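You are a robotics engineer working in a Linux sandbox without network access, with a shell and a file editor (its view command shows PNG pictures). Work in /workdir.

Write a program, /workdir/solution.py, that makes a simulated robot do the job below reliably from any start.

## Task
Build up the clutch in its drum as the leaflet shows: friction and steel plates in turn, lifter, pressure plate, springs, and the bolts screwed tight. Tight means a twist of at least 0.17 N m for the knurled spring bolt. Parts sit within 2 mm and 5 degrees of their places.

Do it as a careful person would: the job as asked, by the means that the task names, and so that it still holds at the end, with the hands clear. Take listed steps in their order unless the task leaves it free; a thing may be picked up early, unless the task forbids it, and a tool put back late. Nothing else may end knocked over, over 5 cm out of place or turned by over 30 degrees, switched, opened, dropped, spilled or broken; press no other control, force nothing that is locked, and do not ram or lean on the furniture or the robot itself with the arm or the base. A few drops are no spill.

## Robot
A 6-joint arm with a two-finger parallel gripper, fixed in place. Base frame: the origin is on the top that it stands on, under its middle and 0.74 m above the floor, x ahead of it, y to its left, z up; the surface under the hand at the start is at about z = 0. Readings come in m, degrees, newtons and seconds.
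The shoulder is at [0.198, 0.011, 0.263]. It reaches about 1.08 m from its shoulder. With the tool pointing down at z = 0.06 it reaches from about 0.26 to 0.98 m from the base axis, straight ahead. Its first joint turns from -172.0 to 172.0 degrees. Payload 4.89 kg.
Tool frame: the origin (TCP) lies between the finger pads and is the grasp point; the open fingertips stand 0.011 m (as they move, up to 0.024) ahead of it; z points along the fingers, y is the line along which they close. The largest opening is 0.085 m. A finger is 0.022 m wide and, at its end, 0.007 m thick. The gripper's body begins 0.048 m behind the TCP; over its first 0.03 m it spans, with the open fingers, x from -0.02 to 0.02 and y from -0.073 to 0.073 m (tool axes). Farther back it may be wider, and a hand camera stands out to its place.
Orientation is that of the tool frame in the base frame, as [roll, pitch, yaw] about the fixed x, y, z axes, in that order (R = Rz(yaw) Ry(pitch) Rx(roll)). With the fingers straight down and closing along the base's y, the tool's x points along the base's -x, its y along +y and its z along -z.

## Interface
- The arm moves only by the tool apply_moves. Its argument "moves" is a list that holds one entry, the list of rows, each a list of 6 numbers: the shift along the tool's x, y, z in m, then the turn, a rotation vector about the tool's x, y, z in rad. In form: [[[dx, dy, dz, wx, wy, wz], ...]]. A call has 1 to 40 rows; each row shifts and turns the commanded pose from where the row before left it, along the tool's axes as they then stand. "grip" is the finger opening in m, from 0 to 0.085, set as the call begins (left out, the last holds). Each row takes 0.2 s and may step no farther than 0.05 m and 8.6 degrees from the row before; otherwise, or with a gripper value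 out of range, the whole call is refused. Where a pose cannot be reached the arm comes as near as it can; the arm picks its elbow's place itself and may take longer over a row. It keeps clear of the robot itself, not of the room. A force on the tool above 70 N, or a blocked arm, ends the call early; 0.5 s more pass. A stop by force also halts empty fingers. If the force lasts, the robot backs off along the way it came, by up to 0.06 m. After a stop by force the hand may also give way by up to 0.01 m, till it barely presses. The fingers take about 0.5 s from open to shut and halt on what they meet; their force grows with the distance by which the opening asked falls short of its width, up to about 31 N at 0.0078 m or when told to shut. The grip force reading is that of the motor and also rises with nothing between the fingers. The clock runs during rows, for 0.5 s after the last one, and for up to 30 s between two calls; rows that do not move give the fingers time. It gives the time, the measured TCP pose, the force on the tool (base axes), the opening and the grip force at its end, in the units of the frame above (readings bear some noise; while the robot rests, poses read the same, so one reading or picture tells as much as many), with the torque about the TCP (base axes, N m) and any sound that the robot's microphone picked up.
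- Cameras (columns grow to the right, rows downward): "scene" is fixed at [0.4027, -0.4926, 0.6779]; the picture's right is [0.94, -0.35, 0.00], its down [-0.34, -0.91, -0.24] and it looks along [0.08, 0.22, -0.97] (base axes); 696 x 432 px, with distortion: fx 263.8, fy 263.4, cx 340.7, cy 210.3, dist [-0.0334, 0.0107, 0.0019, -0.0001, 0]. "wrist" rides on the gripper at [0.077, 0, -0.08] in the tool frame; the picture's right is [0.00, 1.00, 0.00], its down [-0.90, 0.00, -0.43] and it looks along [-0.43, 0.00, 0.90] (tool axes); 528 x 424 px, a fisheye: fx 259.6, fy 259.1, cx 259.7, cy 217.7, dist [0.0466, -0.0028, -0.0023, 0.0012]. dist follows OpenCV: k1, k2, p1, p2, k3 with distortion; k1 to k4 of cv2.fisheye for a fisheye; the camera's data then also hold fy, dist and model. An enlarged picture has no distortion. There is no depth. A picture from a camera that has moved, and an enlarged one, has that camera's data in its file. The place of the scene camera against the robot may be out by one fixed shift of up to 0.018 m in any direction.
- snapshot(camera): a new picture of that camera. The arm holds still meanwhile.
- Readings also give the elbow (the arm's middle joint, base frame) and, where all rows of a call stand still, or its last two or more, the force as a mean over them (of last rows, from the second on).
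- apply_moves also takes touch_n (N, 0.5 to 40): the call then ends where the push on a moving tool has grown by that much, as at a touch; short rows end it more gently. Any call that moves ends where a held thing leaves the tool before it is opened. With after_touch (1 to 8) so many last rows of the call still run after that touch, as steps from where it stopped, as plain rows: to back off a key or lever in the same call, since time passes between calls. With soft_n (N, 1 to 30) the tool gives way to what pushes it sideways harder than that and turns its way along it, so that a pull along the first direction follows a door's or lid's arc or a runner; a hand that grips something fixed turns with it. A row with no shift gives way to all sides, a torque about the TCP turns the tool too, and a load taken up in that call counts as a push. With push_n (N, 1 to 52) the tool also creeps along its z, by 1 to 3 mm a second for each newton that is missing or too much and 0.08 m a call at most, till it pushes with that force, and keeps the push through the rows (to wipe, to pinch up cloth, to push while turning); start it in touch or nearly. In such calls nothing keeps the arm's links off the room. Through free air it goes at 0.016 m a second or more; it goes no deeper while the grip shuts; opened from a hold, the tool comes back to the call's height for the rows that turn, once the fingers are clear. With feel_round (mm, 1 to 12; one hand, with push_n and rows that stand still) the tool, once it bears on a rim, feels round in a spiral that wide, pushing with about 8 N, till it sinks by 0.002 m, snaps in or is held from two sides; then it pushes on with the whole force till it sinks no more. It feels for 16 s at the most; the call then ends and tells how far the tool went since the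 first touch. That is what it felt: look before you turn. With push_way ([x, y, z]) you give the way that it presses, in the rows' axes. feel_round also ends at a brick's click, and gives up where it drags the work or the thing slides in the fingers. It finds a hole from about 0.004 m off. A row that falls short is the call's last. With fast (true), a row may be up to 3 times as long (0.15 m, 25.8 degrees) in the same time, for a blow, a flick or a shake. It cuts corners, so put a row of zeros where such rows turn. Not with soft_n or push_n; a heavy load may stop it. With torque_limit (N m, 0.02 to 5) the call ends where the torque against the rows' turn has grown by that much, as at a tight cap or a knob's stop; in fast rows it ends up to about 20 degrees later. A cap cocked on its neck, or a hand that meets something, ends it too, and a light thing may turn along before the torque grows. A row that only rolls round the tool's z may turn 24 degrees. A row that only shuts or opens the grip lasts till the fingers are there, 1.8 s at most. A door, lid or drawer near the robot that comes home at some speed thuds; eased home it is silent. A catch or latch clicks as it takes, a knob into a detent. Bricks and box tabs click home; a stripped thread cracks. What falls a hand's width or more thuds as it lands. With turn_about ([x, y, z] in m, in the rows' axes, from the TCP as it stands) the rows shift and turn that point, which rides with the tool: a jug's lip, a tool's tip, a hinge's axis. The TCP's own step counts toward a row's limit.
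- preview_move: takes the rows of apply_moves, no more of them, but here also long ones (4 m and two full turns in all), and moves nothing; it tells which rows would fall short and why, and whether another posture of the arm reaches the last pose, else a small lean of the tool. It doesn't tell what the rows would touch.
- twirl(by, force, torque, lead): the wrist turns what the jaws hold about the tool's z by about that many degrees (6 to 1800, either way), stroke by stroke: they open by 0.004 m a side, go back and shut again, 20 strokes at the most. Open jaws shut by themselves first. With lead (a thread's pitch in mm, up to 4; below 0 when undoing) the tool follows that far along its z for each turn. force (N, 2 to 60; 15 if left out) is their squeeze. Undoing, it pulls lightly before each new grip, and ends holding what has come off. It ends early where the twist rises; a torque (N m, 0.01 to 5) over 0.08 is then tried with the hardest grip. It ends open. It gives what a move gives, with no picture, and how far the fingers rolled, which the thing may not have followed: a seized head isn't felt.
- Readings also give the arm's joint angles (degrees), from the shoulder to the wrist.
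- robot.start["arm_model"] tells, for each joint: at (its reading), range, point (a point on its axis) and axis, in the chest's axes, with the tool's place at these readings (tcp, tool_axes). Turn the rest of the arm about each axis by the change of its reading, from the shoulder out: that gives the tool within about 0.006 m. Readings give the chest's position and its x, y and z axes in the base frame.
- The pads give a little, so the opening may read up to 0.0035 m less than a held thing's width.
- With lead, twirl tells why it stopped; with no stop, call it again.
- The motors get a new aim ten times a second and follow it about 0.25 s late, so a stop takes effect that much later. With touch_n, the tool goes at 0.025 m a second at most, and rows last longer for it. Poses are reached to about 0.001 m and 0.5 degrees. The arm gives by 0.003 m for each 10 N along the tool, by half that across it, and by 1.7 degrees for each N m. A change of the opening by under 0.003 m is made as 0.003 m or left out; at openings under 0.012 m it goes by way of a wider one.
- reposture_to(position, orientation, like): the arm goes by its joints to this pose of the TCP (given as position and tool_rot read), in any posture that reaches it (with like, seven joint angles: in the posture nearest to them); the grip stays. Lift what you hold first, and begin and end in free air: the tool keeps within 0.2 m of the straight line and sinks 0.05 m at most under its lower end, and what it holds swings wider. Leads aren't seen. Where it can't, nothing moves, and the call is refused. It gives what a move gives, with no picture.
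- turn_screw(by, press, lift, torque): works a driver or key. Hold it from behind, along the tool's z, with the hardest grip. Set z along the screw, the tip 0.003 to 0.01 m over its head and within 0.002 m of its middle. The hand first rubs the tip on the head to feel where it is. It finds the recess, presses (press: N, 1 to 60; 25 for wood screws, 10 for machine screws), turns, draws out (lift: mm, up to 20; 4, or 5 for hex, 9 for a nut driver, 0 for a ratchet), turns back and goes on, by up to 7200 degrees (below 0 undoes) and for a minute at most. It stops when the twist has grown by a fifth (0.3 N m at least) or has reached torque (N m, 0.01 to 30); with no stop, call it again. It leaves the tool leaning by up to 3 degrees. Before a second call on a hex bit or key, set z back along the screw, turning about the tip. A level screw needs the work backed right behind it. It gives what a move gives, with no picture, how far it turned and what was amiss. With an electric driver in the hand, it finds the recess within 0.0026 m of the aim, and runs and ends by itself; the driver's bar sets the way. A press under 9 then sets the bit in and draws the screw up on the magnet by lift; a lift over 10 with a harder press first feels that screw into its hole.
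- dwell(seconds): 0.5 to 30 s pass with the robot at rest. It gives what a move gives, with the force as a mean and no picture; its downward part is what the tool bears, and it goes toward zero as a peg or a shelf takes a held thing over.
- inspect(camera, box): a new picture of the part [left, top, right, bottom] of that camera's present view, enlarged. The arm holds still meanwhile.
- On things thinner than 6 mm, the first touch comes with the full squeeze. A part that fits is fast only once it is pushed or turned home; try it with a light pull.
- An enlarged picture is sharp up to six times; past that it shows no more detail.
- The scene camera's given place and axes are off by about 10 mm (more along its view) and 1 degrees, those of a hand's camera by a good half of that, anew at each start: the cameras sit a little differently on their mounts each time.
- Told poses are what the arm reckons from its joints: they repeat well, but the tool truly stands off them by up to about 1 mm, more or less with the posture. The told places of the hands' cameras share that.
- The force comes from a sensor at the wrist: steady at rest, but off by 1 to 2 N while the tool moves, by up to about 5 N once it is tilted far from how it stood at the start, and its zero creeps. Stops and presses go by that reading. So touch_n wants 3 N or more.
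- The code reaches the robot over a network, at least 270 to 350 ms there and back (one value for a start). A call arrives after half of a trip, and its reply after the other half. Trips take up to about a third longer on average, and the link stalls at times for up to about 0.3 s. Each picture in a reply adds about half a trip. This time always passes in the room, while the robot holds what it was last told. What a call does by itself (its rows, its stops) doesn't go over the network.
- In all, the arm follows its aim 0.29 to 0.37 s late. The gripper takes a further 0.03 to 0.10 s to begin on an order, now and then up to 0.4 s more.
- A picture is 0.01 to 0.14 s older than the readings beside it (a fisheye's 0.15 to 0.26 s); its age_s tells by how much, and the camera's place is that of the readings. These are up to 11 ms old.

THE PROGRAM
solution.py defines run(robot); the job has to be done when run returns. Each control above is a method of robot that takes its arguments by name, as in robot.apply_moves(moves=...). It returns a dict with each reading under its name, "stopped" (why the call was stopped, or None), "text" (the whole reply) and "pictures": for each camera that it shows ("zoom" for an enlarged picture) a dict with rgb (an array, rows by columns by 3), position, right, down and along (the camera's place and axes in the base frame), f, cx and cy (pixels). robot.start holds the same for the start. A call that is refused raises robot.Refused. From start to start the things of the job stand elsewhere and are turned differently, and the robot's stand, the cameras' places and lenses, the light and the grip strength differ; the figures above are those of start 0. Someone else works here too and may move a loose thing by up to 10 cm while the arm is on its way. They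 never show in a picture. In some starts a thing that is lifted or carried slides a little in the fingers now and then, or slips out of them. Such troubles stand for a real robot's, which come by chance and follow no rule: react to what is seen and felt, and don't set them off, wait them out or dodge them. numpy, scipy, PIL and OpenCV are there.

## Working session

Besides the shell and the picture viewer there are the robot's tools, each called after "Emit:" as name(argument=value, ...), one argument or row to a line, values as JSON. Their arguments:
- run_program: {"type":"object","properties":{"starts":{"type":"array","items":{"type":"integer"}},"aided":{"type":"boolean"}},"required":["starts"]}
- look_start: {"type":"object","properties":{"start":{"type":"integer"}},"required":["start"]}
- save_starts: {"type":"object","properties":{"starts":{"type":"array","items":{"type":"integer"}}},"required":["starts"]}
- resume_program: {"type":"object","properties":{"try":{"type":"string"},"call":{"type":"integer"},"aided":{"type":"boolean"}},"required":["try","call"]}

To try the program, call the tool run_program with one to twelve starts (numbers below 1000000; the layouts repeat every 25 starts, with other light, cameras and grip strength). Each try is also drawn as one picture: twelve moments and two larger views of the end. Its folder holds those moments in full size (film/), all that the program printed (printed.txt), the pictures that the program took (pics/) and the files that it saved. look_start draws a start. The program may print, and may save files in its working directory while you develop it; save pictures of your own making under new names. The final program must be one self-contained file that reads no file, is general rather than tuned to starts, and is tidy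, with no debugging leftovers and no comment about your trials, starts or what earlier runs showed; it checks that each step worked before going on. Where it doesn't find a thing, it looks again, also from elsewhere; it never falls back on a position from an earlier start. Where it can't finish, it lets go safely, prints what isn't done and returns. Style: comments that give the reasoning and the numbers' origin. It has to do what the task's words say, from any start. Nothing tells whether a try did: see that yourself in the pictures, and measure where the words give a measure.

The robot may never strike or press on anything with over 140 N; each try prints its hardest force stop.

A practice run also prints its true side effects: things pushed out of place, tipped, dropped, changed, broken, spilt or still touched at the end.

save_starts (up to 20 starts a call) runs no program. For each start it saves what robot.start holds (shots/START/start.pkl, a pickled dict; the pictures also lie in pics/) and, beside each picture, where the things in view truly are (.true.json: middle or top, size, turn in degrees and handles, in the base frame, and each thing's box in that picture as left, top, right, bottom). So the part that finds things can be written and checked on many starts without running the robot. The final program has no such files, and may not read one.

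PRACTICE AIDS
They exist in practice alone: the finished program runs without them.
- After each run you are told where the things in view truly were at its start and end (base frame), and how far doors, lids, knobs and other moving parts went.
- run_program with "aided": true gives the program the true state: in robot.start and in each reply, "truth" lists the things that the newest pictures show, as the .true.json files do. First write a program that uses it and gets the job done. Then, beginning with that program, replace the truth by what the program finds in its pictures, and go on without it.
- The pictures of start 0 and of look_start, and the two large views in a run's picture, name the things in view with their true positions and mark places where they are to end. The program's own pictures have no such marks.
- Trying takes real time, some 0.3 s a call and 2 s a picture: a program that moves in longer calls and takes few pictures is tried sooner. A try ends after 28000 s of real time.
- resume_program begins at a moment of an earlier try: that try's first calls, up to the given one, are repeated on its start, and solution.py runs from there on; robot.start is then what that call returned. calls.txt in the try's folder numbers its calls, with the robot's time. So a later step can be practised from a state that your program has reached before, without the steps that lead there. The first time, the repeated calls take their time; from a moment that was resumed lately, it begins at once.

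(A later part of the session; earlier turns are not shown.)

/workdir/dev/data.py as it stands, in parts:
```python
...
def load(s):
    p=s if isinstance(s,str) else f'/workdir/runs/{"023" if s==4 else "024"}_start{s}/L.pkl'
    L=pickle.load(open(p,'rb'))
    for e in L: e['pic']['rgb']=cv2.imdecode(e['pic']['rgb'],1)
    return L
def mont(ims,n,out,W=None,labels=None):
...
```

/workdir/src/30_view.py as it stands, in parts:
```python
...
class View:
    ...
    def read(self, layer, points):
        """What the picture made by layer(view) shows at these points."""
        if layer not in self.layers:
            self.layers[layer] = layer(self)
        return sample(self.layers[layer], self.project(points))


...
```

```bash
cd /workdir && cat src/40_fit.py src/50_things.py
```

```text
# ---------------------------------------------------------------- fitting shapes to pictures

def polyline(corners, pitch=2.0, closed=False):
    """Edge points (x, y, z, direction) along a line through corners given in mm."""
    corners = np.array(list(corners) + list(corners[:closed]), float)
    rows = []
    for a, b in zip(corners, corners[1:]):
        count = max(1, round(np.linalg.norm(b - a) / pitch))
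        rows += [np.r_[(a + (b - a) * (i + 0.5) / count) * MM, unit(b - a)] for i in range(count)]
    return np.array(rows)


def circle(radius, height, pitch=2.0):
    angles = compass(round(2 * np.pi * radius / pitch))
    cos, sin = np.cos(angles), np.sin(angles)
    return np.c_[radius * MM * cos, radius * MM * sin, height * MM + 0 * cos, -sin, cos, 0 * cos]


def rectangle(x, y, height, pitch):
    return polyline([(x, y, height), (-x, y, height), (-x, -y, height), (x, -y, height)], pitch, closed=True)


def copies(edges, poses):
    return np.vstack([np.c_[carry(pose, edges[:, :3]), edges[:, 3:] @ pose[:3, :3].T] for pose in poses])


def spokes(count, radius=0.0, first=0.0):
    """Frames at even angles round z, radius mm out."""
    return [turn(z=first + angle) @ shift(radius * MM) for angle in compass(count)]


def hidden(points, eye, solids, graze=0.4 * MM):
    middle = points.sum(0) / max(len(points), 1)
    spread = np.linalg.norm(points - middle, axis=1).max(initial=0)
    sight = unit(eye - middle)
    depth = np.zeros(len(points))
    for solid in solids:
        offset = solid.pose[:3, 3] - middle
        if offset @ offset - max(offset @ sight, 0) ** 2 < (spread + solid.bound) ** 2:
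            depth += solid.chord(points, eye)
    return depth > graze


class Shape:
    """What a thing looks like: its edges, the round solids (barrels) whose flanks show as edges
    too, and the solids that hide them. paint is a colour and the radii (mm) between which it shows;
    tone makes the picture that edges are sought in."""

    def __init__(self, solids, edges, barrels=(), paint=None, tone=even_tone, outline_only=False):
        self.solids, self.edges, self.barrels = solids, np.vstack(edges), barrels
        self.paint, self.tone, self.outline_only = paint, tone, outline_only

    def at(self, pose):
        return [solid.moved(pose) for solid in self.solids]

    def seen_from(self, eye, pose):
        """The edge points that show from the eye, with the ways along and across the edge."""
        eye = carry(inverse(pose), eye)
        edges = [self.edges]
        for barrel in self.barrels:
            x, y, _ = carry(inverse(barrel.pose), eye)
            _, radius, half = barrel.size
            if np.hypot(x, y) > radius:
                count = round(half / (0.7 * MM))
                flank = np.tile([radius, 0, 0, 0, 0, 1], (count, 1))
                flank[:, 2] = half * ((2 * np.arange(count) + 1) / count - 1)
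                aside = np.arccos(radius / np.hypot(x, y))
                edges.append(copies(flank, [barrel.pose @ turn(z=np.arctan2(y, x) + a) for a in (-aside, aside)]))
        edges = np.vstack(edges)
        across = np.cross(edges[:, 3:], unit(edges[:, :3] - eye))
        keep = (np.linalg.norm(across, axis=1) > 0.3) & ~hidden(edges[:, :3], eye, self.solids)
        points, ways, across = edges[keep, :3], edges[keep, 3:], unit(across[keep])
        if self.outline_only:
            left, right = (hidden(2 * (points + side * across) - eye, eye, self.solids, 0)
                           for side in (-0.3 * MM, 0.3 * MM))
            points, ways, across = (rows[left != right] for rows in (points, ways, across))
        return carry(pose, points), ways @ pose[:3, :3].T, across @ pose[:3, :3].T


def find_edges(shape, pose, views, reach, others=()):
    """Looks across each of the shape's edge points for the three clearest edges within reach.
    Returns the points, the ways across, the pixel sizes, the offsets found and how clear each is."""
    found = []
    for view in views:
        points, ways, across = shape.seen_from(view.eye, pose)
        keep = view.frames(points) & ~hidden(points, view.eye, view.hand + list(others))
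        points, ways, across = points[keep], ways[keep], across[keep]
        grain = view.grain(points.sum(0) / max(len(points), 1))
        count = max(round(2 * reach / grain), 4) + 3
        steps = np.arange(-count, count + 1) * grain / 2
        strip = (points[:, None, None] + across[:, None, None] * steps[:, None, None]
                 + ways[:, None, None] * grain * np.array([-1.0, 0.0, 1.0])[:, None])
        profile = np.atleast_3d(view.read(shape.tone, strip).mean(2))
        slope = np.linalg.norm(profile[:, 4:] - profile[:, :-4], axis=-1)
        before, middle, after = slope[:, :-2], slope[:, 1:-1], slope[:, 2:]
        peaks = middle * ((middle > before) & (middle >= after))
        # Each peak's place is the top of a parabola through it and its neighbours.
        between = (after - before) / np.maximum(2 * (2 * middle - before - after), 1e-6)
        offsets = steps[3:-3] + between.clip(-0.5, 0.5) * grain / 2
        clear = ramp(peaks, 0.04, 0.2) * np.sqrt(peaks / (peaks.max(1, keepdims=True) + 1e-6))
        best = np.argsort(-peaks, axis=1)[:, :3]
        found.append((points, across, np.full(len(points), grain),
                      np.take_along_axis(offsets, best, 1), np.take_along_axis(clear, best, 1)))
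    return [np.concatenate(column) for column in zip(*found)]


def support(shape, pose, views, others=(), slack=0.4 * MM):
    """The share of the shape's edges that the pictures show where this pose puts them."""
    _, _, grain, offsets, clear = find_edges(shape, pose, views, 2.5 * slack, others)
    near = ramp(abs(offsets) / np.maximum(slack, 0.8 * grain[:, None]), 1.5, 0.5)
    return (clear * near).max(1).sum() / max(len(grain), 20)


def fit(shape, pose, views, reach=3 * MM, give=(10, 10, 10, 20, 20, 20), others=()):
    """Refines a pose till the shape's edges lie on those in the pictures. give is how far (mm,
    degrees; base axes) the pose may be off; it holds back whatever the pictures do not settle.
    A single descent easily locks onto a neighbouring edge, so many are run side by side."""
    guess, chance = pose, np.random.default_rng(0)
    stiffness = np.diag(1 / (np.array(give) * np.repeat([MM, DEG], 3)) ** 2)
    for near, descents in ((reach, 48), (reach / 2, 12), (0.5 * MM, 1)):
        points, across, grain, offsets, clear = find_edges(shape, pose, views, 1.3 * near, others)
        if len(points) < 10:
            break
        slopes = np.c_[across, np.cross(points - pose[:3, 3], across)]
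        drift = np.r_[pose[:3, 3] - guess[:3, 3], rotvec(pose @ inverse(guess))]
        spread = np.linalg.cholesky(np.linalg.inv(slopes.T @ slopes * 16 / (len(points) * near ** 2) + stiffness))
        steps = np.vstack([np.zeros(6), chance.normal(size=(descents - 1, 6)) @ spread.T])
        for width in np.geomspace(near, 0.5 * MM, 7):
            width = np.maximum(width, grain)
            likely = clear / (1 + ((offsets - (steps @ slopes.T)[..., None]) / width[:, None]) ** 2) ** 2
            chosen = offsets[np.arange(len(points)), likely.argmax(-1)]
            pull = slopes.T * (likely.max(-1) / width ** 2)[:, None]
            steps = np.linalg.solve(pull @ slopes + stiffness,
                                    pull @ chosen[..., None] - (stiffness @ drift)[:, None])[..., 0]
        step = steps[(likely.max(-1).sum(-1) - (steps + drift) ** 2 @ stiffness.diagonal()).argmax()]
        pose = shift(*pose[:3, 3] + step[:3]) @ turn(*step[3:]) @ shift(*-pose[:3, 3]) @ pose
    return pose


def ring_mean(evidence, inner, outer, pitch):
    radius = np.linalg.norm(level_grid(np.zeros(3), outer * MM, pitch), axis=-1) / MM
    ring = ((radius >= inner) & (radius <= outer)).astype(np.float32)
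    return cv2.filter2D(evidence, -1, ring / ring.sum())


def spots(shape, view, solids):
    """Yields (score, point) where the picture shows a patch of the shape's colour and size."""
    colour, inner, outer = shape.paint
    pitch = (1.5 + outer / 40) * MM
    grid = level_grid(np.r_[view.target[:2], 14 * MM], 0.4, pitch)
    shown, paint = view.shows(grid, solids), view.read(colour, grid)
    patch, other = np.float32(paint * shown), np.float32(np.where(shown, 1 - paint, 0.4))
    score = ring_mean(patch, inner, outer, pitch) * ring_mean(other, outer + 10, outer + 17, pitch) ** 2
    for value, pose in best_places(grid, [np.eye(4)], lambda _: score * (score > 0.25), (outer + 10) * MM):
        yield value, pose[:3, 3]


def slider(shape, view, centre, half, pitch):
    """Makes a function that slides the shape, in given postures, over the level plane through the
    centre, and yields (score, pose), best first. The score tells how well the edges' directions
    agree, whatever their contrast, and whether the shape's colour is where it should be."""
    grid = level_grid(centre, half + np.linalg.norm(shape.edges[:, :3], axis=1).max(), pitch)
    fine = view.read(shape.tone, grid[:, :, None] + CORNERS[::2] * [pitch / 4, pitch / 4, 0]).mean(2)
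    down, right = np.gradient(np.atleast_3d(cv2.GaussianBlur(fine, (0, 0), 0.6)), axis=(0, 1))
    # Squaring a gradient as a complex number makes dark-to-light and light-to-dark the same.
    field = ((right + 1j * down) ** 2).sum(-1)
    field *= view.shows(grid) / (ndimage.maximum_filter(abs(field), 5) + 0.08 ** 2)
    field = [cv2.GaussianBlur(part.astype(np.float32), (0, 0), 0.8) for part in (field.real, field.imag)]
    weight = 1.0 * (abs(grid - centre).max(-1) <= half)
    if shape.paint is not None:
        colour, inner, outer = shape.paint
        weight *= ramp(ring_mean(view.read(colour, grid), inner, outer, pitch), 0.15, 0.6)

    def scores(posture):
        points, ways, _ = shape.seen_from(view.eye, shift(*centre) @ posture)
        spots, ahead = (view.hit(view.project(at), centre[2]) for at in (points, points + 0.1 * MM * ways))
        normals = -(unit(ahead - spots) @ [1, 1j, 0]) ** 2
        cells = np.rint((spots - centre)[:, :2] / pitch).astype(int)
        size = abs(cells).max()
        stencil = np.zeros((2 * size + 1,) * 2, np.complex64)
        np.add.at(stencil, (cells[:, 1] + size, cells[:, 0] + size), normals / len(normals))
        return sum(cv2.filter2D(part, -1, kernel, borderType=cv2.BORDER_CONSTANT)
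                   for part, kernel in zip(field, (stencil.real, stencil.imag))) * weight

    return lambda postures: best_places(grid, postures, scores, 0.025)


def locate(shape, postures, views, centre, half, pitch):
    """The best pose near the centre, from two views, as (support, pose). In each posture the best
    places in the two pictures are joined up by crossing their rays."""
    sliders = [slider(shape, view, centre, half, pitch) for view in views]
    eyes = np.array([view.eye for view in views])
    guesses = []
    for posture in postures:
        places = [next(slide([posture]), (0, shift(*centre))) for slide in sliders]
        rays = unit([pose[:3, 3] for _, pose in places] - eyes)
        off_ray = np.eye(3) - rays[:, :, None] * rays[:, None]
        point = np.linalg.lstsq(np.vstack(off_ray), (off_ray @ eyes[..., None]).ravel(), rcond=None)[0]
        miss = np.linalg.norm(off_ray[0] @ (point - eyes[0]))
        guesses.append((places[0][0] * places[1][0] / (1 + (miss / (3 * MM)) ** 2), shift(*point) @ posture))
    poses = [fit(shape, pose, views) for _, pose in sorted(guesses, key=lambda guess: -guess[0])[:5]]
    return max(((support(shape, pose, views), pose) for pose in poses), key=lambda place: place[0])


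# ---------------------------------------------------------------------------------- the things

POSTS = spokes(3, 30)
POST_TOP, SHAFT_TOP, BASKET_TOP = 63.4, 51.5, 72.0


def drum_shape():
    """Base, gear, basket of eight two-faced fingers, hub, nut, hollow shaft and three posts."""
    solids = ([box(np.eye(4), (-85, 85), (-85, 85), (0, 8)), tube(np.eye(4), 75, 17, 30),
               tube(np.eye(4), 68, 8, 37), tube(np.eye(4), 47, 37, 57.4, bore=42.7),
               tube(np.eye(4), 13, 37, 44), tube(np.eye(4), 9.3, 37, SHAFT_TOP, bore=5)]
              + [tube(post, 5, 37, POST_TOP) for post in POSTS]
              + [tube(corner, 7.5, 8, 13) for corner in spokes(4, 104.6, 45 * DEG)]
              + [box(face, (64.3, 68.2), (-9.2, 9.2), (30, BASKET_TOP - 0.5))
                 for first in (-14.5, 14.5) for face in spokes(8, first=first * DEG)])
    finger = [polyline([(68.1, 10.3, BASKET_TOP), (63.9, 26.5, BASKET_TOP), (55.4, 40.9, BASKET_TOP)], 4),
              polyline([(65.2, 9.5, BASKET_TOP), (61.1, 25.3, BASKET_TOP), (52.8, 39.4, BASKET_TOP)], 4)]
    nut = [corner[:3, 3] / MM + 44 * UP for corner in spokes(6, 15.2)]
    return Shape(solids, [rectangle(85, 85, 8, 4), copies(np.vstack(finger), spokes(8)),
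                          polyline(nut, 2.5, closed=True), circle(9.3, SHAFT_TOP), circle(42.7, 57.4, 8),
                          copies(circle(2.95, POST_TOP, 1.2), POSTS)])


def friction_shape():
    """A ring with 24 linings and 8 tabs. Its frame, like the steel plate's, lies in its middle."""
    tab = polyline([(62, -6.5, 1.5), (68.5, -6.5, 1.5), (68.5, 6.5, 1.5), (62, 6.5, 1.5)])
    groove = np.vstack([polyline([(50, y, 1.75), (61, y, 1.75)], 3) for y in (-1, 1)])
    return Shape([tube(np.eye(4), 62, -1.75, 1.5, bore=49)]
                 + [box(spoke, (61, 68.5), (-6.5, 6.5), (-1.5, 1.5)) for spoke in spokes(8)],
                 [circle(49, 1.5, 4), circle(62.2, 1.5, 4), copies(np.vstack([tab, groove]), spokes(8))],
                 paint=(brownness, 50, 61))


def steel_shape():
    """A ring with 8 teeth inside."""
    tooth = polyline([(48.2, -5.2, 1), (45.5, -5.2, 1), (45.5, 5.2, 1), (48.2, 5.2, 1)], 1)
    bore = circle(48.5, 1, 4)
    between_teeth = abs(wrap(np.arctan2(bore[:, 1], bore[:, 0]), 45 * DEG)) > 7 * DEG
    return Shape([tube(np.eye(4), 62, -1, 1, bore=48.5)]
                 + [box(spoke, (45.5, 49), (-5.2, 5.2), (-1, 1)) for spoke in spokes(8)],
                 [circle(62, 1, 4), bore[between_teeth], copies(tooth, spokes(8))], paint=(paleness, 50, 61))


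def pressure_shape():
    """A disc that stands on three cups, with three ribs and a boss that holds a white bearing.
    Its frame lies in the disc's upper face, with a cup on its x."""
    body = [tube(np.eye(4), 61, -6.8, -0.4), tube(np.eye(4), 12.3, 0, 15)]
    rib = np.vstack([polyline([(20, y, 6.5), (44, y, 1.5)], 4) for y in (-1.2, 1.2)])
    return Shape(body + [tube(cup, 11, -17, -6) for cup in POSTS],
                 [circle(61.2, -0.4, 4), circle(61, -6.8, 4), circle(6.4, 16, 1.2), circle(11.1, 16.2, 1.5),
                  copies(circle(9.8, 0, 1.5), POSTS), copies(rib, spokes(3, first=np.pi))],
                 paint=(redness, 42, 58))


def turned_shape(profile, **looks):
    """A round part, from its profile: (radius, height) of each rim, from the bottom up."""
    steps = [(a, b) for a, b in zip(profile, profile[1:]) if a[1] < b[1]]
    solids = [tube(np.eye(4), min(a[0], b[0]), a[1], b[1]) for a, b in steps]
    barrels = [solid for solid, (a, b) in zip(solids, steps) if a[0] == b[0]]
    return Shape(solids, [circle(*rim, 1.6) for rim in profile], barrels, **looks)


DRUM = drum_shape()
FRICTION_SHAPE, STEEL_SHAPE, PRESSURE_SHAPE = friction_shape(), steel_shape(), pressure_shape()
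LIFTER_SHAPE = turned_shape([(3, -12.7), (4, -11.5), (4, -1.8), (10.4, -1.8), (10.4, 1.8), (5.9, 2.1), (5.9, 13.3),
                             (5, 14.4)], paint=(darkness, 0, 6))
SPRING_SHAPE = turned_shape([(8.25, -15), (8.25, 15)], paint=(yellowness, 0, 8), tone=yellowness, outline_only=True)
BOLT_SHAPE = turned_shape([(2, -27), (2.85, -25.7), (2.85, -6), (11.4, -6), (12, -5.4), (12, 4.8), (10.7, 6)],
                          paint=(yellowness, 0, 8), tone=brass_tone, outline_only=True)


def any_way(most=180):
    """Postures with the z axis all round, 15 degrees apart, up to that far from upright."""
    return [turn(z=heading) @ turn(y=tilt * DEG) for tilt in range(0, most + 1, 15)
            for heading in compass(max(1, round(24 * np.sin(tilt * DEG))))]


def sight_drum(view, guess):
    """The drum's pose from one picture alone, with its support. The drum is tall, so its look
    changes with the place: the search is repeated from where it led."""
    pose = guess
    for half in (0.04, 0.012, 0.006):
        postures = [turn(z=yaw_of(pose) + angle * DEG) for angle in range(-9, 10, 3)]
        pose = max((next(slider(DRUM, view, pose[:3, 3] + lift * half * UP, half, 1.5 * MM)(postures), (0, pose))
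                    for lift in (-0.3, 0, 0.3)), key=lambda place: place[0])[1]
    # Base and basket look the same after a quarter turn; the posts do not.
    poses = [fit(DRUM, pose @ quarter, [view], 4 * MM, (5, 5, 10, 1, 1, 3)) for quarter in spokes(4)]
    return max(((support(DRUM, pose, [view]), pose) for pose in poses), key=lambda place: place[0])


def calibrate(sightings):
    """From pairs of a view and the drum's pose in it: the one drum pose, and the camera's offset
    from its told place on the mount, that explain them all."""
    marks = DRUM.edges[::12, :3]
    first = level(sightings[0][1])

    def unpack(x):
        return shift(*x[:3] * MM) @ first @ turn(z=x[3] * DEG), shift(*x[4:7] * MM) @ turn(*x[7:] * DEG)

    def misses(x):
        drum, fix = unpack(x)
        seen = [(view.project(carry(drum, marks), view.told @ fix) - view.project(carry(pose, marks))).ravel()
                for view, pose in sightings]
        # The drum stands on the bench; the mount is stated to be off by some 6 mm and 0.6 degrees.
        return np.concatenate(seen + [[drum[2, 3] / (0.3 * MM)], x[4:7] / 6, x[7:] / 0.6])

    return unpack(least_squares(misses, np.zeros(10), loss="soft_l1", f_scale=2.0).x)


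class Fixture(Shape):
    """A thing that stays where it is. marks(x, y) tells, for offsets in mm, which regions of the
    bench should show a colour (True) and which should not (False) where it stands."""

    def __init__(self, name, solids, edges, marks, barrels=(), ribs=()):
        super().__init__(solids, edges, barrels)
        self.name, self.marks, self.ribs = name, marks, ribs

    def find(self, views, centre, solids):
        """Its best pose in pictures that each show some of the bench, as (support, pose)."""
        grid = level_grid(centre + 10 * MM * UP, 0.72, 4 * MM)
        # A place is read mostly from the picture that saw it from nearest by.
        weights = [view.shows(grid, solids) / np.linalg.norm(grid - view.eye, axis=-1) ** 12 for view in views]
        maps = {}

        def stencils(x, y):
            for region, colour, wanted in self.marks(x, y):
                if colour not in maps:
                    total = sum(weight * view.read(colour, grid) for weight, view in zip(weights, views))
                    maps[colour] = [np.float32((share + 0.15) / (sum(weights) + 1))
                                    for share in (sum(weights) - total, total)]
                yield region, maps[colour][wanted]

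        half = np.linalg.norm(self.edges[:, :2], axis=1).max() + 0.04
        poses = [fit(self, pose @ quarter, views, 10 * MM, (15, 15, 0.2, 0.1, 0.1, 4), solids)
                 for _, pose in itertools.islice(stencil_places(grid, stencils, half, compass(90)), 2)
                 for quarter in spokes(4)[:2 if self.ribs else 1]]
        return max(((support(self, pose, views, solids, MM), level(pose)) for pose in poses),
                   key=lambda place: place[0])


def leaflet_fixture():
    """A sheet 420 mm wide that leans back by 28 degrees; its frame lies in the middle of its foot,
    with y to the back."""
    sheet = shift(z=2 * MM) @ turn(x=62 * DEG)
    solids = [box(sheet, (-210, 210), (0, 302), (-150, 3))]
    edges = copies(polyline([(-210, 120, 3), (-210, 0, 3), (210, 0, 3), (210, 120, 3)], 8), [sheet])

    def marks(x, y):
        return [((abs(x) < 205) & (y > 2) & (y < 14), paleness, True),
                ((abs(x) < 205) & (y > 2) & (y < 90), woodness, False),
                ((abs(x) < 205) & (y > -25) & (y < -5), woodness, True),
                ((abs(x) > 222) & (abs(x) < 260) & (y > -10) & (y < 14), paleness, False)]

    return Fixture("leaflet", solids, [edges], marks)


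def stand_fixture():
    """A wooden board with four black sockets and three steel pegs."""
    sockets = [shift(x * MM, -25 * MM) for x in (-90, -30, 30, 90)]
    pegs = [shift(x * MM, 28 * MM) for x in (-60, 0, 60)]
    barrels = [tube(socket, 8.4, 8, 30) for socket in sockets] + [tube(peg, 3.6, 8, 16) for peg in pegs]
    edges = [rectangle(120, 50, 8, 8), copies(circle(8.4, 30), sockets), copies(circle(3.6, 16), pegs)]

    def marks(x, y):
        socket, peg = (np.min([np.hypot(x - at[0, 3] / MM, y - at[1, 3] / MM) for at in row], 0)
                       for row in (sockets, pegs))
        return [(socket < 7, darkness, True), (peg < 4, woodness, False), (peg < 4, darkness, False),
                ((peg > 8) & (peg < 20), woodness, True), ((socket > 18) & (socket < 30), woodness, True),
                ((socket > 18) & (socket < 30), darkness, False)]

    return Fixture("stand", [box(np.eye(4), (-120, 120), (-50, 50), (0, 8))] + barrels, edges, marks, barrels)


def mat_fixture(length, width, ribs):
    """A dark mat (half sizes) with pairs of ribs along its x, on which the plates lie."""
    solids = ([box(np.eye(4), (-length, length), (-width, width), (0, 6))]
              + [box(np.eye(4), (3 - length, length - 3), (y - 2.5, y + 2.5), (6, 14)) for y in ribs])
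    edges = [rectangle(length, width, 6, 8), copies(rectangle(length - 3, 2.5, 14, 12), [shift(y=y * MM) for y in ribs])]

    def marks(x, y):
        beyond = np.maximum(abs(x) - length, abs(y) - width)
        sides = [side & (beyond > 4) & (beyond < 20) for side in (x > length, x < -length, y > width, y < -width)]
        return ([((beyond > -14) & (beyond < -2), darkness, True), (beyond < 0, darkness, True)]
                + [(side, woodness, True) for side in sides])

    return Fixture("mat", solids, edges, marks, ribs=ribs)


LEAFLET = leaflet_fixture()
LOW_FIXTURES = [mat_fixture(166.5, 161.5, (-115, -53, 53, 115)), mat_fixture(81.5, 77.5, (-31, 31)), stand_fixture()]
# In the leaflet's frame: the back strip of the bench, where cans stand, and the wall.
BACKGROUND = [box(np.eye(4), (-3000, 3000), (80, 200), (0, 230)), box(np.eye(4), (-3000, 3000), (160, 900), (0, 2000))]
```

```bash
cd /workdir && cat dev/ld.py dev/data.py dev/collect.py dev/locall.py dev/calall.py dev/xh.py; ls runs runs/* | head -120
```

```text
import os,pickle,time,sys,json,glob
exec(''.join(open(f'/workdir/src/{f}').read() for f in sorted(os.listdir('/workdir/src'))))
np.set_printoptions(suppress=True,linewidth=200,legacy='1.25')
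exec(open('/workdir/dev/ld.py').read())
STARTS=[0,3,5,8,10,12,13,15,16,18,22,23]
def load(s):
    p=s if isinstance(s,str) else f'/workdir/runs/{"023" if s==4 else "024"}_start{s}/L.pkl'
    L=pickle.load(open(p,'rb'))
    for e in L: e['pic']['rgb']=cv2.imdecode(e['pic']['rgb'],1)
    return L
def mont(ims,n,out,W=None,labels=None):
    ims=[np.clip(i,0,255).astype(np.uint8) for i in ims]
    ims=[np.dstack([i]*3) if i.ndim==2 else i for i in ims]
    if W: ims=[cv2.resize(i,(W,int(i.shape[0]*W/i.shape[1])),interpolation=cv2.INTER_AREA if W<i.shape[1] else cv2.INTER_CUBIC) for i in ims]
    h=max(i.shape[0] for i in ims); w=max(i.shape[1] for i in ims)
    o=np.zeros((h*((len(ims)+n-1)//n),w*n,3),np.uint8)
    for k,i in enumerate(ims):
        i=np.ascontiguousarray(i)
        if labels: cv2.putText(i,str(labels[k]),(3,12),0,0.42,(0,255,255),1)
        o[k//n*h:k//n*h+i.shape[0],k%n*w:k%n*w+i.shape[1]]=i
    cv2.imwrite(out,o[...,::-1])
def truths(L):
    T={}
    for e in L:
        for t in e['truth'] or []: T[(t['name'],round(t['centre'][0],2),round(t['centre'][1],2))]=t
    return list(T.values())
def V(e,fix=np.eye(4)):
    v=View(e['pic'],fix,hand_blocks(e['tool'],e['gap'])); v.target=v.hit([264,264],0.01); return v
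def draw(shape,pose,v,im=None,k=1,others=(),reach=0.8e-3):
    im=cv2.resize(v.rgb,None,fx=k,fy=k,interpolation=cv2.INTER_CUBIC) if im is None else im
    p,a,g,o,s=find_edges(shape,pose,[v],reach,others); j=np.arange(len(p)),(s/(1+(o/5e-4)**2)).argmax(1); o,s=o[j],s[j]
    for q,oo,ss in zip(v.project(p),o,s):
        cv2.circle(im,tuple(int(c) for c in ((q+0.5)*k-0.5)*16),16,(0,255,0) if ss>0.5 and abs(oo)<max(4e-4,0.8*v.grain(pose[:3,3])) else (255,0,255),-1,cv2.LINE_AA,4)
    return im
def wire(solids,v,im=None,col=(0,255,0)):
    im=v.rgb.copy() if im is None else im
    for so in solids:
        if so.is_tube:
            E=[(np.array([np.cos(a)*so.size[1],np.sin(a)*so.size[1],z]),np.array([np.cos(a+.27)*so.size[1],np.sin(a+.27)*so.size[1],z])) for a in compass(24) for z in(-so.size[2],so.size[2])]
        else: E=[(a*so.size,b*so.size) for a in CORNERS for b in CORNERS if abs(a-b).sum()==2]
        for a,b in E:
            P=carry(so.pose,np.linspace(a,b,30)); P=P[carry(inverse(v.pose),P)[:,2]>0.02]
            if len(P)>1: cv2.polylines(im,[v.project(P).clip(-1e4,1e4).astype(np.int32)],False,col,1)
    return im
CAL=pickle.load(open('/workdir/dev/cal.pkl','rb'))
def raw(v): return v.rgb

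import pickle
def run(robot):
    L=[]; TR={}
    insp=robot.inspect
    class Rb:
        start=robot.start
        apply_moves=staticmethod(robot.apply_moves)
        @staticmethod
        def inspect(**k):
            r=insp(**k); p=dict(r['pictures']['zoom']); p['rgb']=cv2.imencode('.png',np.asarray(p['rgb'],np.uint8))[1]
            for t in r.get('truth') or []: TR[(t['name'],round(t['centre'][0],2),round(t['centre'][1],2))]=t
            L.append(dict(pic=p,tool=a.pose.copy(),gap=a.gap,tag=tag[0],truth=r.get('truth'),q=a.q)); return r
    a=Arm(Rb); cam=Camera(a); tag=['scene']
    try:
        h,w=np.shape(robot.start['pictures']['scene']['rgb'])[:2]
        v=View(Rb.inspect(camera='scene',box=[0,0,w-1,h-1])['pictures']['zoom'])
        sc,D=next(drum_guesses(v)); print(sc,D[:2,3])
        g=a.pose.copy(); g[2,3]=0.34; a.line(g); g[:2,3]=D[:2,3]; a.line(g,0.03)
        W=ROBOT_STAND+[box(np.eye(4),(-3000,3000),(-3000,3000),(-500,280))]
        for k,q6 in enumerate((-135,-45,45,135)[::1 if a.q[5]<0 else -1]):
            d=q6*DEG-a.q[5]; n=int(abs(d)/(8*DEG))+1; a.glide([a.aim@turn(z=d*(i+1)/n) for i in range(n)]+[a.aim@turn(z=d)])
            tag[0]='wide'; cam.shoot(D[:3,3],0.5); tag[0]='drumfar'; cam.shoot(D[:3,3]+0.03*UP,0.14)
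        st=[t for t in TR.values() if 'stand' in t['name']][0]; B=shift(*D[:2,3])@turn(z=st['yaw']*DEG)
        W=ROBOT_STAND+[BENCH_TOP,tube(D,90,0,72),box(B,(-230,230),(215,500),(0,90)),box(B,(-230,230),(260,500),(0,180)),box(B,(-230,230),(305,500),(0,270)),box(B,(-3000,3000),(280,500),(0,230)),box(B,(-3000,3000),(380,900),(0,2000))]
        for k in range(4):
            cam.go_see(D[:3,3]+0.075*UP,0.2,W,(turn(z=k*np.pi/2)@turn(y=24*DEG))[:3,2] if k else UP); tag[0]='drum'; cam.shoot(D[:3,3]+0.03*UP,0.12)
        for x,y in ((-0.28,0),(0,-0.2),(0.3,-0.15),(0.35,0.12)):
            p=carry(B,[x,y,0])
            try: cam.go_see(p,0.36,W); tag[0]='survey'; cam.shoot(p,0.2)
            except Trouble as e: print(e,x,y)
        T=[t for t in TR.values() if any(k in t['name'] for k in ('plate','spring','lifter','stand'))]
        T.sort(key=lambda t:np.arctan2(t['centre'][1],t['centre'][0])); done=[]
        for t in T:
            p=np.array(t['centre']); big='plate' in t['name'] or 'stand' in t['name']
            if any(np.linalg.norm(p-d)<0.005 for d in done): continue
            done.append(p)
            try:
                un=[]
                for k in range(2):
                    cam.go_see(p,0.22 if big else 0.18,W,UP,un); tag[0]=(t['name'],t['centre']); v=cam.shoot(p,0.14 if 'stand' in t['name'] else 0.09 if big else 0.04); un.append(v.eye-p)
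            except Trouble as e: print(e,t)
    finally:
        pickle.dump(L,open('L.pkl','wb')); print(len(L),a.reply['t'])
exec(open('/workdir/dev/data.py').read())
K={'fri':(FRICTION_SHAPE,[turn(z=a) for a in compass(120)[:15]],1.2*MM),'ste':(STEEL_SHAPE,[turn(z=a) for a in compass(120)[:15]],1.0*MM),'pre':(PRESSURE_SHAPE,[turn(z=a) for a in compass(72)[:24]],1.2*MM),
 'lif':(LIFTER_SHAPE,any_way(),0.8*MM),'spr':(SPRING_SHAPE,any_way(90),0.8*MM),'bol':(BOLT_SHAPE,any_way(),0.8*MM)}
def key(n): return 'bol' if 'bolt' in n else n.replace('clutch ','')[:3]
rng=np.random.default_rng(1); OUT=[]
for s in STARTS+[4]:
    L=load(s); D,fix=CAL[s]; T=truths(L)
    for i,(e,f) in enumerate(zip(L,L[1:])):
        if isinstance(e['tag'],str) or e['tag']!=f['tag'] or key(e['tag'][0]) not in sys.argv[1:]: continue
        k=key(e['tag'][0]); c=np.array(e['tag'][1]); vs=[V(e,fix),V(f,fix)]; sh,po,pitch=K[k]; t0=time.time()
        su,P=locate(sh,po,vs,c+rng.normal(size=3)*0.004,0.025,pitch); su,P=max((su,P),locate(sh,po,vs,P[:3,3],0.012,pitch),key=lambda a:a[0]); t=min(T,key=lambda t:np.linalg.norm(t['centre']-c))
        cen=carry(P,[0,0,{'bol':-0.0105,'lif':0.0015}.get(k,0)]); alt={'spr':'bol','bol':'spr'}.get(k)
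        so=locate(K[alt][0],K[alt][1],vs,c,0.025,pitch)[0] if alt and os.environ.get('ALT') else 0
        OUT.append(dict(s=s,i=i,k=k,P=P,su=su,so=so,err=(cen-c)/MM,tilt=tilt_of(P)/DEG,t=t,dt=time.time()-t0))
for k in sys.argv[1:]:
    O=[o for o in OUT if o['k']==k]; pickle.dump(O,open(f'dev/loc_{k}.pkl','wb')); E=np.array([o['err'] for o in O])
    print(k,len(O),'support',np.percentile([o['su'] for o in O],[0,10,50,100]).round(2),'alt',np.percentile([o['so'] for o in O],[50,100]).round(2),'err',np.median(E,0).round(2),E.std(0).round(2),'t',round(np.mean([o['dt'] for o in O]),1))
    for o in O:
        dt=min(abs(o['tilt']-o['t']['tilt']),abs(180-o['tilt']-o['t']['tilt']) if k=='spr' else 999)
        if abs(o['err']).max()>1.8 or dt>2.5 or o['su']<0.55: print('  ',o['s'],o['i'],round(o['su'],2),o['err'].round(1),round(o['tilt']),o['t']['tilt'])
exec(open('/workdir/dev/data.py').read())
CAL={}
for s in STARTS+[4]:
    L=load(s); sc,D=next(drum_guesses(View(L[0]['pic']))); t=time.time(); S=[]; su=[]
    for e in L:
        if e['tag']=='drumfar': v=V(e); a,P=sight_drum(v,D); S.append((v,P)); su.append(a)
    D,fix=calibrate(S); f0=fix; D0=D
    for e in L:
        if e['tag']=='drum': v=V(e,fix); P=fit(DRUM,D,[v],4*MM,(5,5,5,1,1,1)); S.append((v,P)); su.append(support(DRUM,P,[v]))
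    D,fix=calibrate(S); CAL[s]=(D,fix)
    d=np.array([((fit(DRUM,D,[V(e,fix)],2*MM,(3,3,3,.2,.2,.3))-D)[:3,3]/MM) for e in L if e['tag'] in('drum','drumfar')])
    g=np.concatenate([sample(v.rgb,v.project(carry(P,circle(22,37)[:,:3]))) for v,P in S[:4]]); g=np.median(g/g.mean(1,keepdims=True),0)
    print(s,round(min(su),2),(f0[:3,3]/MM).round(1),(fix[:3,3]/MM).round(1),(rotvec(fix)/DEG).round(2),(D[:3,3]/MM).round(1),round(yaw_of(D)/DEG,2),d.std(0).round(2),g.round(2))
pickle.dump(CAL,open('dev/cal.pkl','wb'))
import pickle
L=[]
def rep(t,a):
    r=a.reply; print(t,r['t'],r['position'],r['tool_rot'],'F',list(a.force.round(1).tolist()),'T',r['ft_torque'],'gap',r['finger_gap'],r['finger_force'],(r['stopped'] or '')[:60],{k:v for k,v in r.items() if not k.startswith('stopped') and k not in ('text', 't', 'position', 'tool_rot', 'contact_force', 'ft_torque', 'finger_gap', 'finger_force', 'joint angles', 'elbow', "joints allow a turn about the tool's z of", 'chest position', 'chest axes', 'truth', 'pictures','mean force')} or '')
def shot(a,tag,h=150,c=(260,218),name=None):
    r=a.robot.inspect(camera='wrist',box=[c[0]-h,c[1]-h,c[0]+h,c[1]+h]); p=r['pictures']['zoom']; p['tag']=tag; p['truth']=r.get('truth'); p['read']={k:v for k,v in a.reply.items() if k not in('pictures','truth')}; L.append(p); pickle.dump(L,open('L.pkl','wb'))
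    for t in r.get('truth') or []:
        if np.hypot(*(np.array(t['centre'][:2])-a.pose[:2,3]))<0.07 and name and name in t['name']: print('   ',tag,t['name'],t['centre'],t['yaw'],t['tilt'])
def down(x,y,z,yaw): return shift(x,y,z)@turn(z=yaw*DEG)@FINGERS_DOWN
DR=shift(0.60789,0.23995)@turn(z=-45.03*DEG)
W=ROBOT_STAND+[BENCH_TOP,tube(DR,75,0,72),box(shift(0.83,0.019)@turn(z=-135*DEG),(-210,210),(-50,100),(0,265))]
def truth(a,name):
    r=a.robot.inspect(camera='wrist',box=[110,68,410,368])
    T=[t for t in r['truth'] if name in t['name']]
    t=min(T,key=lambda t:np.linalg.norm(np.array(t['centre'])-a.pose[:3,3])); print('    truth',t['name'],t['centre'],t['yaw'],t['tilt']); return t
DR=shift(0.6081,0.2403)@turn(z=-45.03*DEG)
def post(k): return (DR@turn(z=k*120*DEG)@shift(0.03))[:3,3]
def flip_pick(a,c,d,alpha,width,deep):
    # c: grip centre, d: level direction of the end that is to point down
    z=d*np.sin(alpha)-UP*np.cos(alpha); y=unit(np.cross(UP,d)); x=np.cross(y,z)
    if x[2]<0: x,y=-x,-y
    T=np.eye(4); T[:3,:3]=np.c_[x,y,z]; T[:3,3]=c-z*(fingertip(width)-deep)
    low=min(carry(T,[[s*0.011,0,fingertip(width)] for s in(-1,1)])[:,2]); 
    if low<0.0015: T=T@shift(x=(0.0015-low)/x[2])
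    print('pick room',a.room(T,width+0.014,W),low)
    a.travel(shift(z=0.04)@T,W,grip=width+0.014); a.settle(shift(z=0.04)@T); a.touch(T); rep('down',a); a.rest(4,0); rep('grip',a)
    P=along(c,-d); G=inverse(P)@a.pose
    a.line(shift(z=0.04)@T)
    return G
def place_pose(a,G,p,width):
    best=None
    for y in compass(24):
        T=shift(*p)@turn(z=y)@G; q=a.kin.joints(T)[0]
        if not np.isfinite(q).all(): continue
        r=a.room(shift(z=0.01)@T,width+0.012,W)[0]
        out=unit(np.r_[(p-DR[:3,3])[:2],0])
        s=-T[:3,2]@out+min(r,0.005)*100
        if best is None or s>best[0]: best=(s,T)
    print('place',best[0]); return best[1]
def flip_pose(c,d,alpha,width,sA,zA):
    z=d*np.sin(alpha)-UP*np.cos(alpha); y=unit(np.cross(UP,d)); x=np.cross(y,z)
    if x[2]<0: x,y=-x,-y
    T=np.eye(4); T[:3,:3]=np.c_[x,y,z]; A=c+sA*d; A[2]=zA
    T[:3,3]=A-T[:3,:3]@[-0.011,0,fingertip(width)]
    return T
def flip_pick(a,c,ds,alpha,width,sA,zA):
    d=max(ds,key=lambda d:a.room(shift(z=0.01)@flip_pose(c,d,alpha,width,sA,zA),width+0.014,W)[0])
    T=flip_pose(c,d,alpha,width,sA,zA); r=a.room(T,width+0.014,W); print('pick room',r); assert r>0
    a.travel(shift(z=0.04)@T,W,grip=width+0.014); a.settle(shift(z=0.04)@T); a.touch(T); rep('down',a); a.rest(4,0); rep('grip',a)
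    P=along(c,-d); G=inverse(P)@a.pose
    a.line(shift(z=0.04)@T)
    return G
runs:
002_start1
004_start13
005_start9
006_start9
007_start9
008_start9
009_start9
010_start9
011_start9
012_start9
013_start9
014_start9
015_start9
016_start9
017_start9
018_start9
019_start9
020_start9
021_start9
022_start9
023_start4
024_start0
024_start10
024_start12
024_start13
024_start15
024_start16
024_start18
024_start22
024_start23
024_start3
024_start5
024_start8
025_start8
026_start8

runs/002_start1:
pics

runs/004_start13:
calls.txt
film
film.png
pics
printed.txt
solution.py

runs/005_start9:
L.pkl
calls.txt
film
film.png
pics
printed.txt
solution.py

runs/006_start9:
L.pkl
calls.txt
film
film.png
pics
printed.txt
solution.py

runs/007_start9:
L.pkl
calls.txt
film
film.png
pics
printed.txt
solution.py

runs/008_start9:
L.pkl
calls.txt
film
film.png
pics
printed.txt
solution.py

runs/009_start9:
L.pkl
calls.txt
film
film.png
pics
printed.txt
solution.py

runs/010_start9:
L.pkl
calls.txt
film
film.png
pics
printed.txt
solution.py

runs/011_start9:
calls.txt
film
film.png
pics
printed.txt
solution.py

runs/012_start9:
calls.txt
film
film.png
pics
printed.txt
solution.py

runs/013_start9:
L.pkl
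```

View /workdir/start0/pics/000_scene.png

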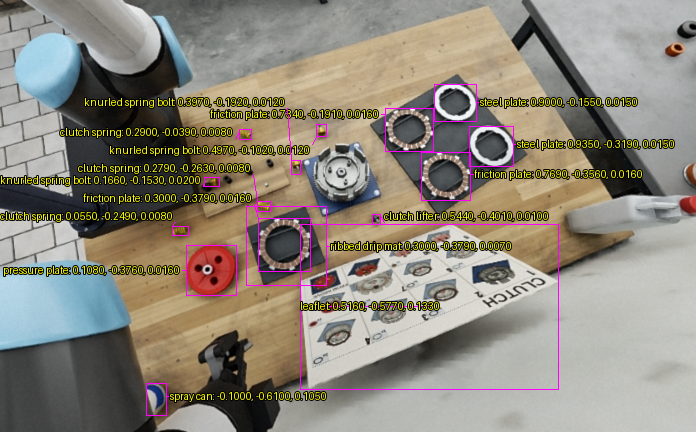

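```bash
cd /workdir && for r in 020_start9 021_start9 022_start9 026_start8; do echo "=== $r"; sed -n '/^def run/,$p' runs/$r/solution.py | head -45; head -c 2500 runs/$r/printed.txt; done
```

```text
=== 020_start9
def run(robot):
    a=Arm(robot)
    for tq in (0.17,0.2,0.25,0.3,0.4,0.5,0.7,1.0):
        a.note(robot.twirl(by=360,force=15,torque=tq,lead=1)); a.aim=a.pose; print(tq,a.reply['t'],a.reply['position'],a.reply['text'].split('chest axes')[1].split('\n',1)[1].replace('\n','; ')); truth(a,'bolt')
0.17 931.2 [0.6166, 0.2689, 0.1036] fingers rolled: 36.0; strokes: 2; stopped: the twist at the wrist rose to the torque asked for
    truth knurled spring bolt [0.616, 0.27, 0.072] 168.0 0
0.2 944.3 [0.6165, 0.2688, 0.1036] fingers rolled: 0.0; strokes: 2; stopped: the twist at the wrist rose to the torque asked for
    truth knurled spring bolt [0.616, 0.27, 0.072] 150.0 0
0.25 958.8 [0.6166, 0.2686, 0.1037] fingers rolled: 26.0; strokes: 2; stopped: the twist at the wrist rose to the torque asked for
    truth knurled spring bolt [0.616, 0.27, 0.072] 123.0 0
0.3 972.5 [0.6165, 0.2687, 0.1037] fingers rolled: 0.0; strokes: 2; stopped: the twist at the wrist rose to the torque asked for
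    truth knurled spring bolt [0.616, 0.27, 0.072] 107.0 0
0.4 1012.8 [0.6163, 0.2689, 0.1028] fingers rolled: 360.0; strokes: 5
    truth knurled spring bolt [0.616, 0.27, 0.072] 83.0 0
0.5 1044.5 [0.6164, 0.2687, 0.1021] fingers rolled: 360.0; strokes: 3
    truth knurled spring bolt [0.616, 0.27, 0.072] 78.0 0
0.7 1072.8 [0.6172, 0.2675, 0.1012] fingers rolled: 360.0; strokes: 3
    truth knurled spring bolt [0.616, 0.27, 0.072] 75.0 0
1.0 1101.2 [0.6173, 0.2679, 0.1] fingers rolled: 360.0; strokes: 3
    truth knurled spring bolt [0.616, 0.27, 0.072] 72.0 0
=== 021_start9
def run(robot):
    a=Arm(robot); a.opening=0
    T=a.pose.copy(); p=post(1); truth(a,'bolt')
    for e in ((0,0),(1,0),(-1,0),(0,1),(0,-1),(2,0),(-2,0),(0,2),(3,0),(0,-2)):
        U=shift(e[0]*MM,e[1]*MM)@T; a.line(U); a.settle(U); a.touch(shift(z=-0.026)@a.aim); print(e,((a.pose[:3,3]-T[:3,3])/MM).round(1),a.force)
    shot(a,'in',70,(260,260),name='bolt')
    a.rest(3,0.034); a.line(shift(z=0.02)@T); shot(a,'rel',70,(260,220),name='bolt')
    t=truth(a,'bolt'); y=-45+120+180
    z=0.078+0.0165-0.010+fingertip(0.024)
    a.travel(down(*p[:2],z+0.02,y),W); a.settle(down(*p[:2],z+0.02,y)); shot(a,'rel',70,(260,240),name='bolt'); a.touch(down(*p[:2],z,y)); rep('down',a)
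    for i in range(2):
        a.note(robot.twirl(by=360,force=15,torque=0.25,lead=1)); a.aim=a.pose; rep('tw',a); shot(a,'tw',70,(260,260),name='bolt')
    truth knurled spring bolt [0.615, 0.27, 0.097] 75.0 0
(0, 0) [  0.5  -0.5 -19.4] [-0.2 -0.9  0.7]
(1, 0) [  0.6  -0.5 -18.6] [-1.1 -0.7 -0.6]
(-1, 0) [  0.1  -1.  -16.3] [ 2.6 -2.1 -3.4]
(0, 1) [  0.7  -0.3 -15.3] [ 0.7 -3.2 -0.6]
(0, -1) [  0.5  -0.7 -14.6] [-0.3 -0.7 -0.9]
(2, 0) [ 2.5  4.2 -5.4] [1.9 8.1 4.9]
Traceback (most recent call last):
  File "solution.py", line 517, in run
    U=shift(e[0]*MM,e[1]*MM)@T; a.line(U); a.settle(U); a.touch(shift(z=-0.026)@a.aim); print(e,((a.pose[:3,3]-T[:3,3])/MM).round(1),a.force)
                                ~~~~~~^^^
  File "solution.py", line 387, in line
    self.glide(straight(self.aim, pose, step), grip)
    ~~~~~~~~~~^^^^^^^^^^^^^^^^^^^^^^^^^^^^^^^^^^^^^^
  File "solution.py", line 382, in glide
    raise Trouble(stopped)
<run_path>.Trouble: stopped in row 2: the held thing left the tool; the commanded pose is now the measured one
=== 022_start9
def run(robot):
    a=Arm(robot); a.opening=0
    T=shift(0.0006,-0.0005)@a.pose; p=post(1); truth(a,'bolt')
    for e in ((0,4),(3,0),(0,-2.5),(2,0),(-2,0),(0,2),(0,-1.5),(1.5,0),(-1.5,0),(1,0),(-1,0),(0,1),(0,-1),(0,0)):
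        U=shift(e[0]*MM,e[1]*MM)@T; a.line(U); a.settle(U); s=((a.pose[:3,3]-T[:3,3])/MM).round(1); a.touch(shift(z=-0.026)@a.aim); print(e,s,((a.pose[:3,3]-T[:3,3])/MM).round(1),a.force); truth(a,'bolt')
        if a.touch(shift(z=0.005)@a.aim,step=0.001): rep('held',a); break
    shot(a,'in',70,(260,260),name='bolt')
    truth knurled spring bolt [0.615, 0.27, 0.097] 75.0 0
(0, 4) [0.3 3.7 0.6] [ -0.1   3.8 -16.4] [-0.8 -1.1 -0.4]
    truth knurled spring bolt [0.616, 0.274, 0.081] 75.0 0
(3, 0) [ 3.   0.1 -0.4] [  3.2   0.2 -16.5] [-1.2 -1.1 -0.2]
    truth knurled spring bolt [0.619, 0.27, 0.081] 75.0 0
(0, -2.5) [ 0.1 -2.7 -0.6] [  0.3  -2.7 -16.4] [-1.  -0.7 -0.6]
    truth knurled spring bolt [0.616, 0.267, 0.081] 75.0 0
(2, 0) [ 1.8  0.2 -0.4] [  0.4  -0.2 -18.6] [-3.8 -1.1 -1.6]
    truth knurled spring bolt [0.616, 0.27, 0.079] 68.0 0
(-2, 0) [-1.8  0.5  1.1] [ -0.2   0.6 -18.5] [ 2.3  1.8 -1.1]
    truth knurled spring bolt [0.616, 0.27, 0.078] 68.0 0
held 782.8 [0.6203, 0.2865, 0.1013] [179.3, 39.6, 75.1] F [2.4, 1.9, -0.7] T [0.02, -0.14, 0.14] gap 0.0232 25.4 stopped in row 3: the force on the tool changed by as much a 
    in knurled spring bolt [0.616, 0.27, 0.078] 68.0 0
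=== 026_start8
def run(robot):
    a=Arm(robot); rng=np.random.default_rng(0); out=[]; kin=a.kin
    W=ROBOT_STAND+[box(np.eye(4),(-3000,3000),(-3000,3000),(-500,75)),box(np.eye(4),(520,3000),(-3000,3000),(-500,2000))]
    for home in ((0.05,0.47),(0.33,0.33),(0.33,-0.33)):
        T=shift(*home,0.14)@turn(z=np.arctan2(home[1],home[0])-0.3)@FINGERS_DOWN
        if home[1]<0: a.travel(shift(0.42,0,0.14)@FINGERS_DOWN,W)
        a.travel(T,W)
        n=0
        while n<260:
            r=rng.uniform(0.1,0.5); h=rng.uniform(-2.0,2.0)
            T=shift(r*np.cos(h),r*np.sin(h),rng.choice([0.02,0.05,0.1,0.2,0.3]))@turn(*rng.normal(0,0.7,2))@turn(z=rng.uniform(0,6.3))@FINGERS_DOWN
            q=kin.joints(T)[0]
            if not np.isfinite(q).all() or abs(q[0]-a.q[0])>1.5: continue
            qs=kin.from_plane(np.linspace(kin.to_plane(a.q),kin.to_plane(q),41)[1:])
            if not kin.allowed(qs).all(): continue
            path=kin.poses(qs); n+=1
            try: out.append((qs,robot.preview_move(moves=[a.rows(path)])['text']))
            except robot.Refused as e: pass
    pickle.dump(out,open('o.pkl','wb'))
```

```bash
cd /workdir && cat tab.py; python - <<'E'
import json,glob,numpy as np
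for s in range(25):
    T={}
    for f in glob.glob(f'shots/{s}/pics/*.true.json')+glob.glob(f'shots/{s}/*.true.json'):
        d=json.load(open(f))
        for t in (d if isinstance(d,list) else d.get('things',d)):
            T[(t['name'],tuple(np.round(t.get('centre',t.get('top')),3)))]=t
    if s==0: print(list(T.values())[0])
    print(s,len(T),sorted(set(k[0] for k in T)) if s<2 else '')
E
```

```text
import json,pickle,sys
for s in map(int,sys.argv[1:]):
    d=pickle.load(open(f'shots/{s}/start.pkl','rb'))
    print('==',s,d['position'],d['tool_rot'],'cam',d['pictures']['scene']['position'],d['pictures']['scene']['f'],d['pictures']['wrist']['f'])
    seen={}
    for c in ('scene','wrist'):
        for t in json.load(open(f'shots/{s}/pics/000_{c}.true.json'))['things']:
            seen[(t['name'],tuple(t['centre']))]=t
    for k in sorted(seen):
        t=seen[k]; print('  ',t['name'][:14],*t['centre'],'|',*t['size'],'|',int(t['yaw']),t['tilt'],{a:b for a,b in t.items() if a not in('name','centre','size','yaw','tilt','box','foot_top_z')} or '')
{'name': 'friction plate', 'centre': [0.734, -0.191, 0.016], 'size': [0.137, 0.137, 0.004], 'yaw': -168.0, 'tilt': 0, 'foot_top_z': [0.014, 0.018], 'box': [385, 108, 433, 151]}
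0 16 ['clutch lifter', 'clutch spring', 'friction plate', 'knurled spring bolt', 'leaflet', 'pressure plate', 'ribbed drip mat', 'spray can', 'steel plate']
1 16 ['clutch lifter', 'clutch spring', 'friction plate', 'knurled spring bolt', 'pressure plate', 'ribbed drip mat', 'small parts stand', 'steel plate']
2 13 
3 15 
4 16 
5 16 
6 15 
7 14 
8 14 
9 14 
10 15 
11 16 
12 13 
13 15 
14 13 
15 16 
16 15 
17 16 
18 14 
19 16 
20 16 
21 16 
22 14 
23 15 
24 16 
```

```bash
cd /workdir && export OMP_NUM_THREADS=1 && python - <<'E'
exec(open('/workdir/dev/data.py').read())
L=load(0)
ims=[e['pic']['rgb'] for e in L if e['tag']=='drum'][:2]
seen=set()
for e in L:
    if not isinstance(e['tag'],str) and e['tag'][0] not in seen:
        seen.add(e['tag'][0]); ims.append(e['pic']['rgb'])
ims+= [e['pic']['rgb'] for e in L if e['tag']=='wide'][:3]
mont(ims,4,'pics/m.png',360)
print(len(ims),[ (i.shape) for i in ims[:2]])
E
```

```text
12 [(528, 528, 3), (528, 528, 3)]
```

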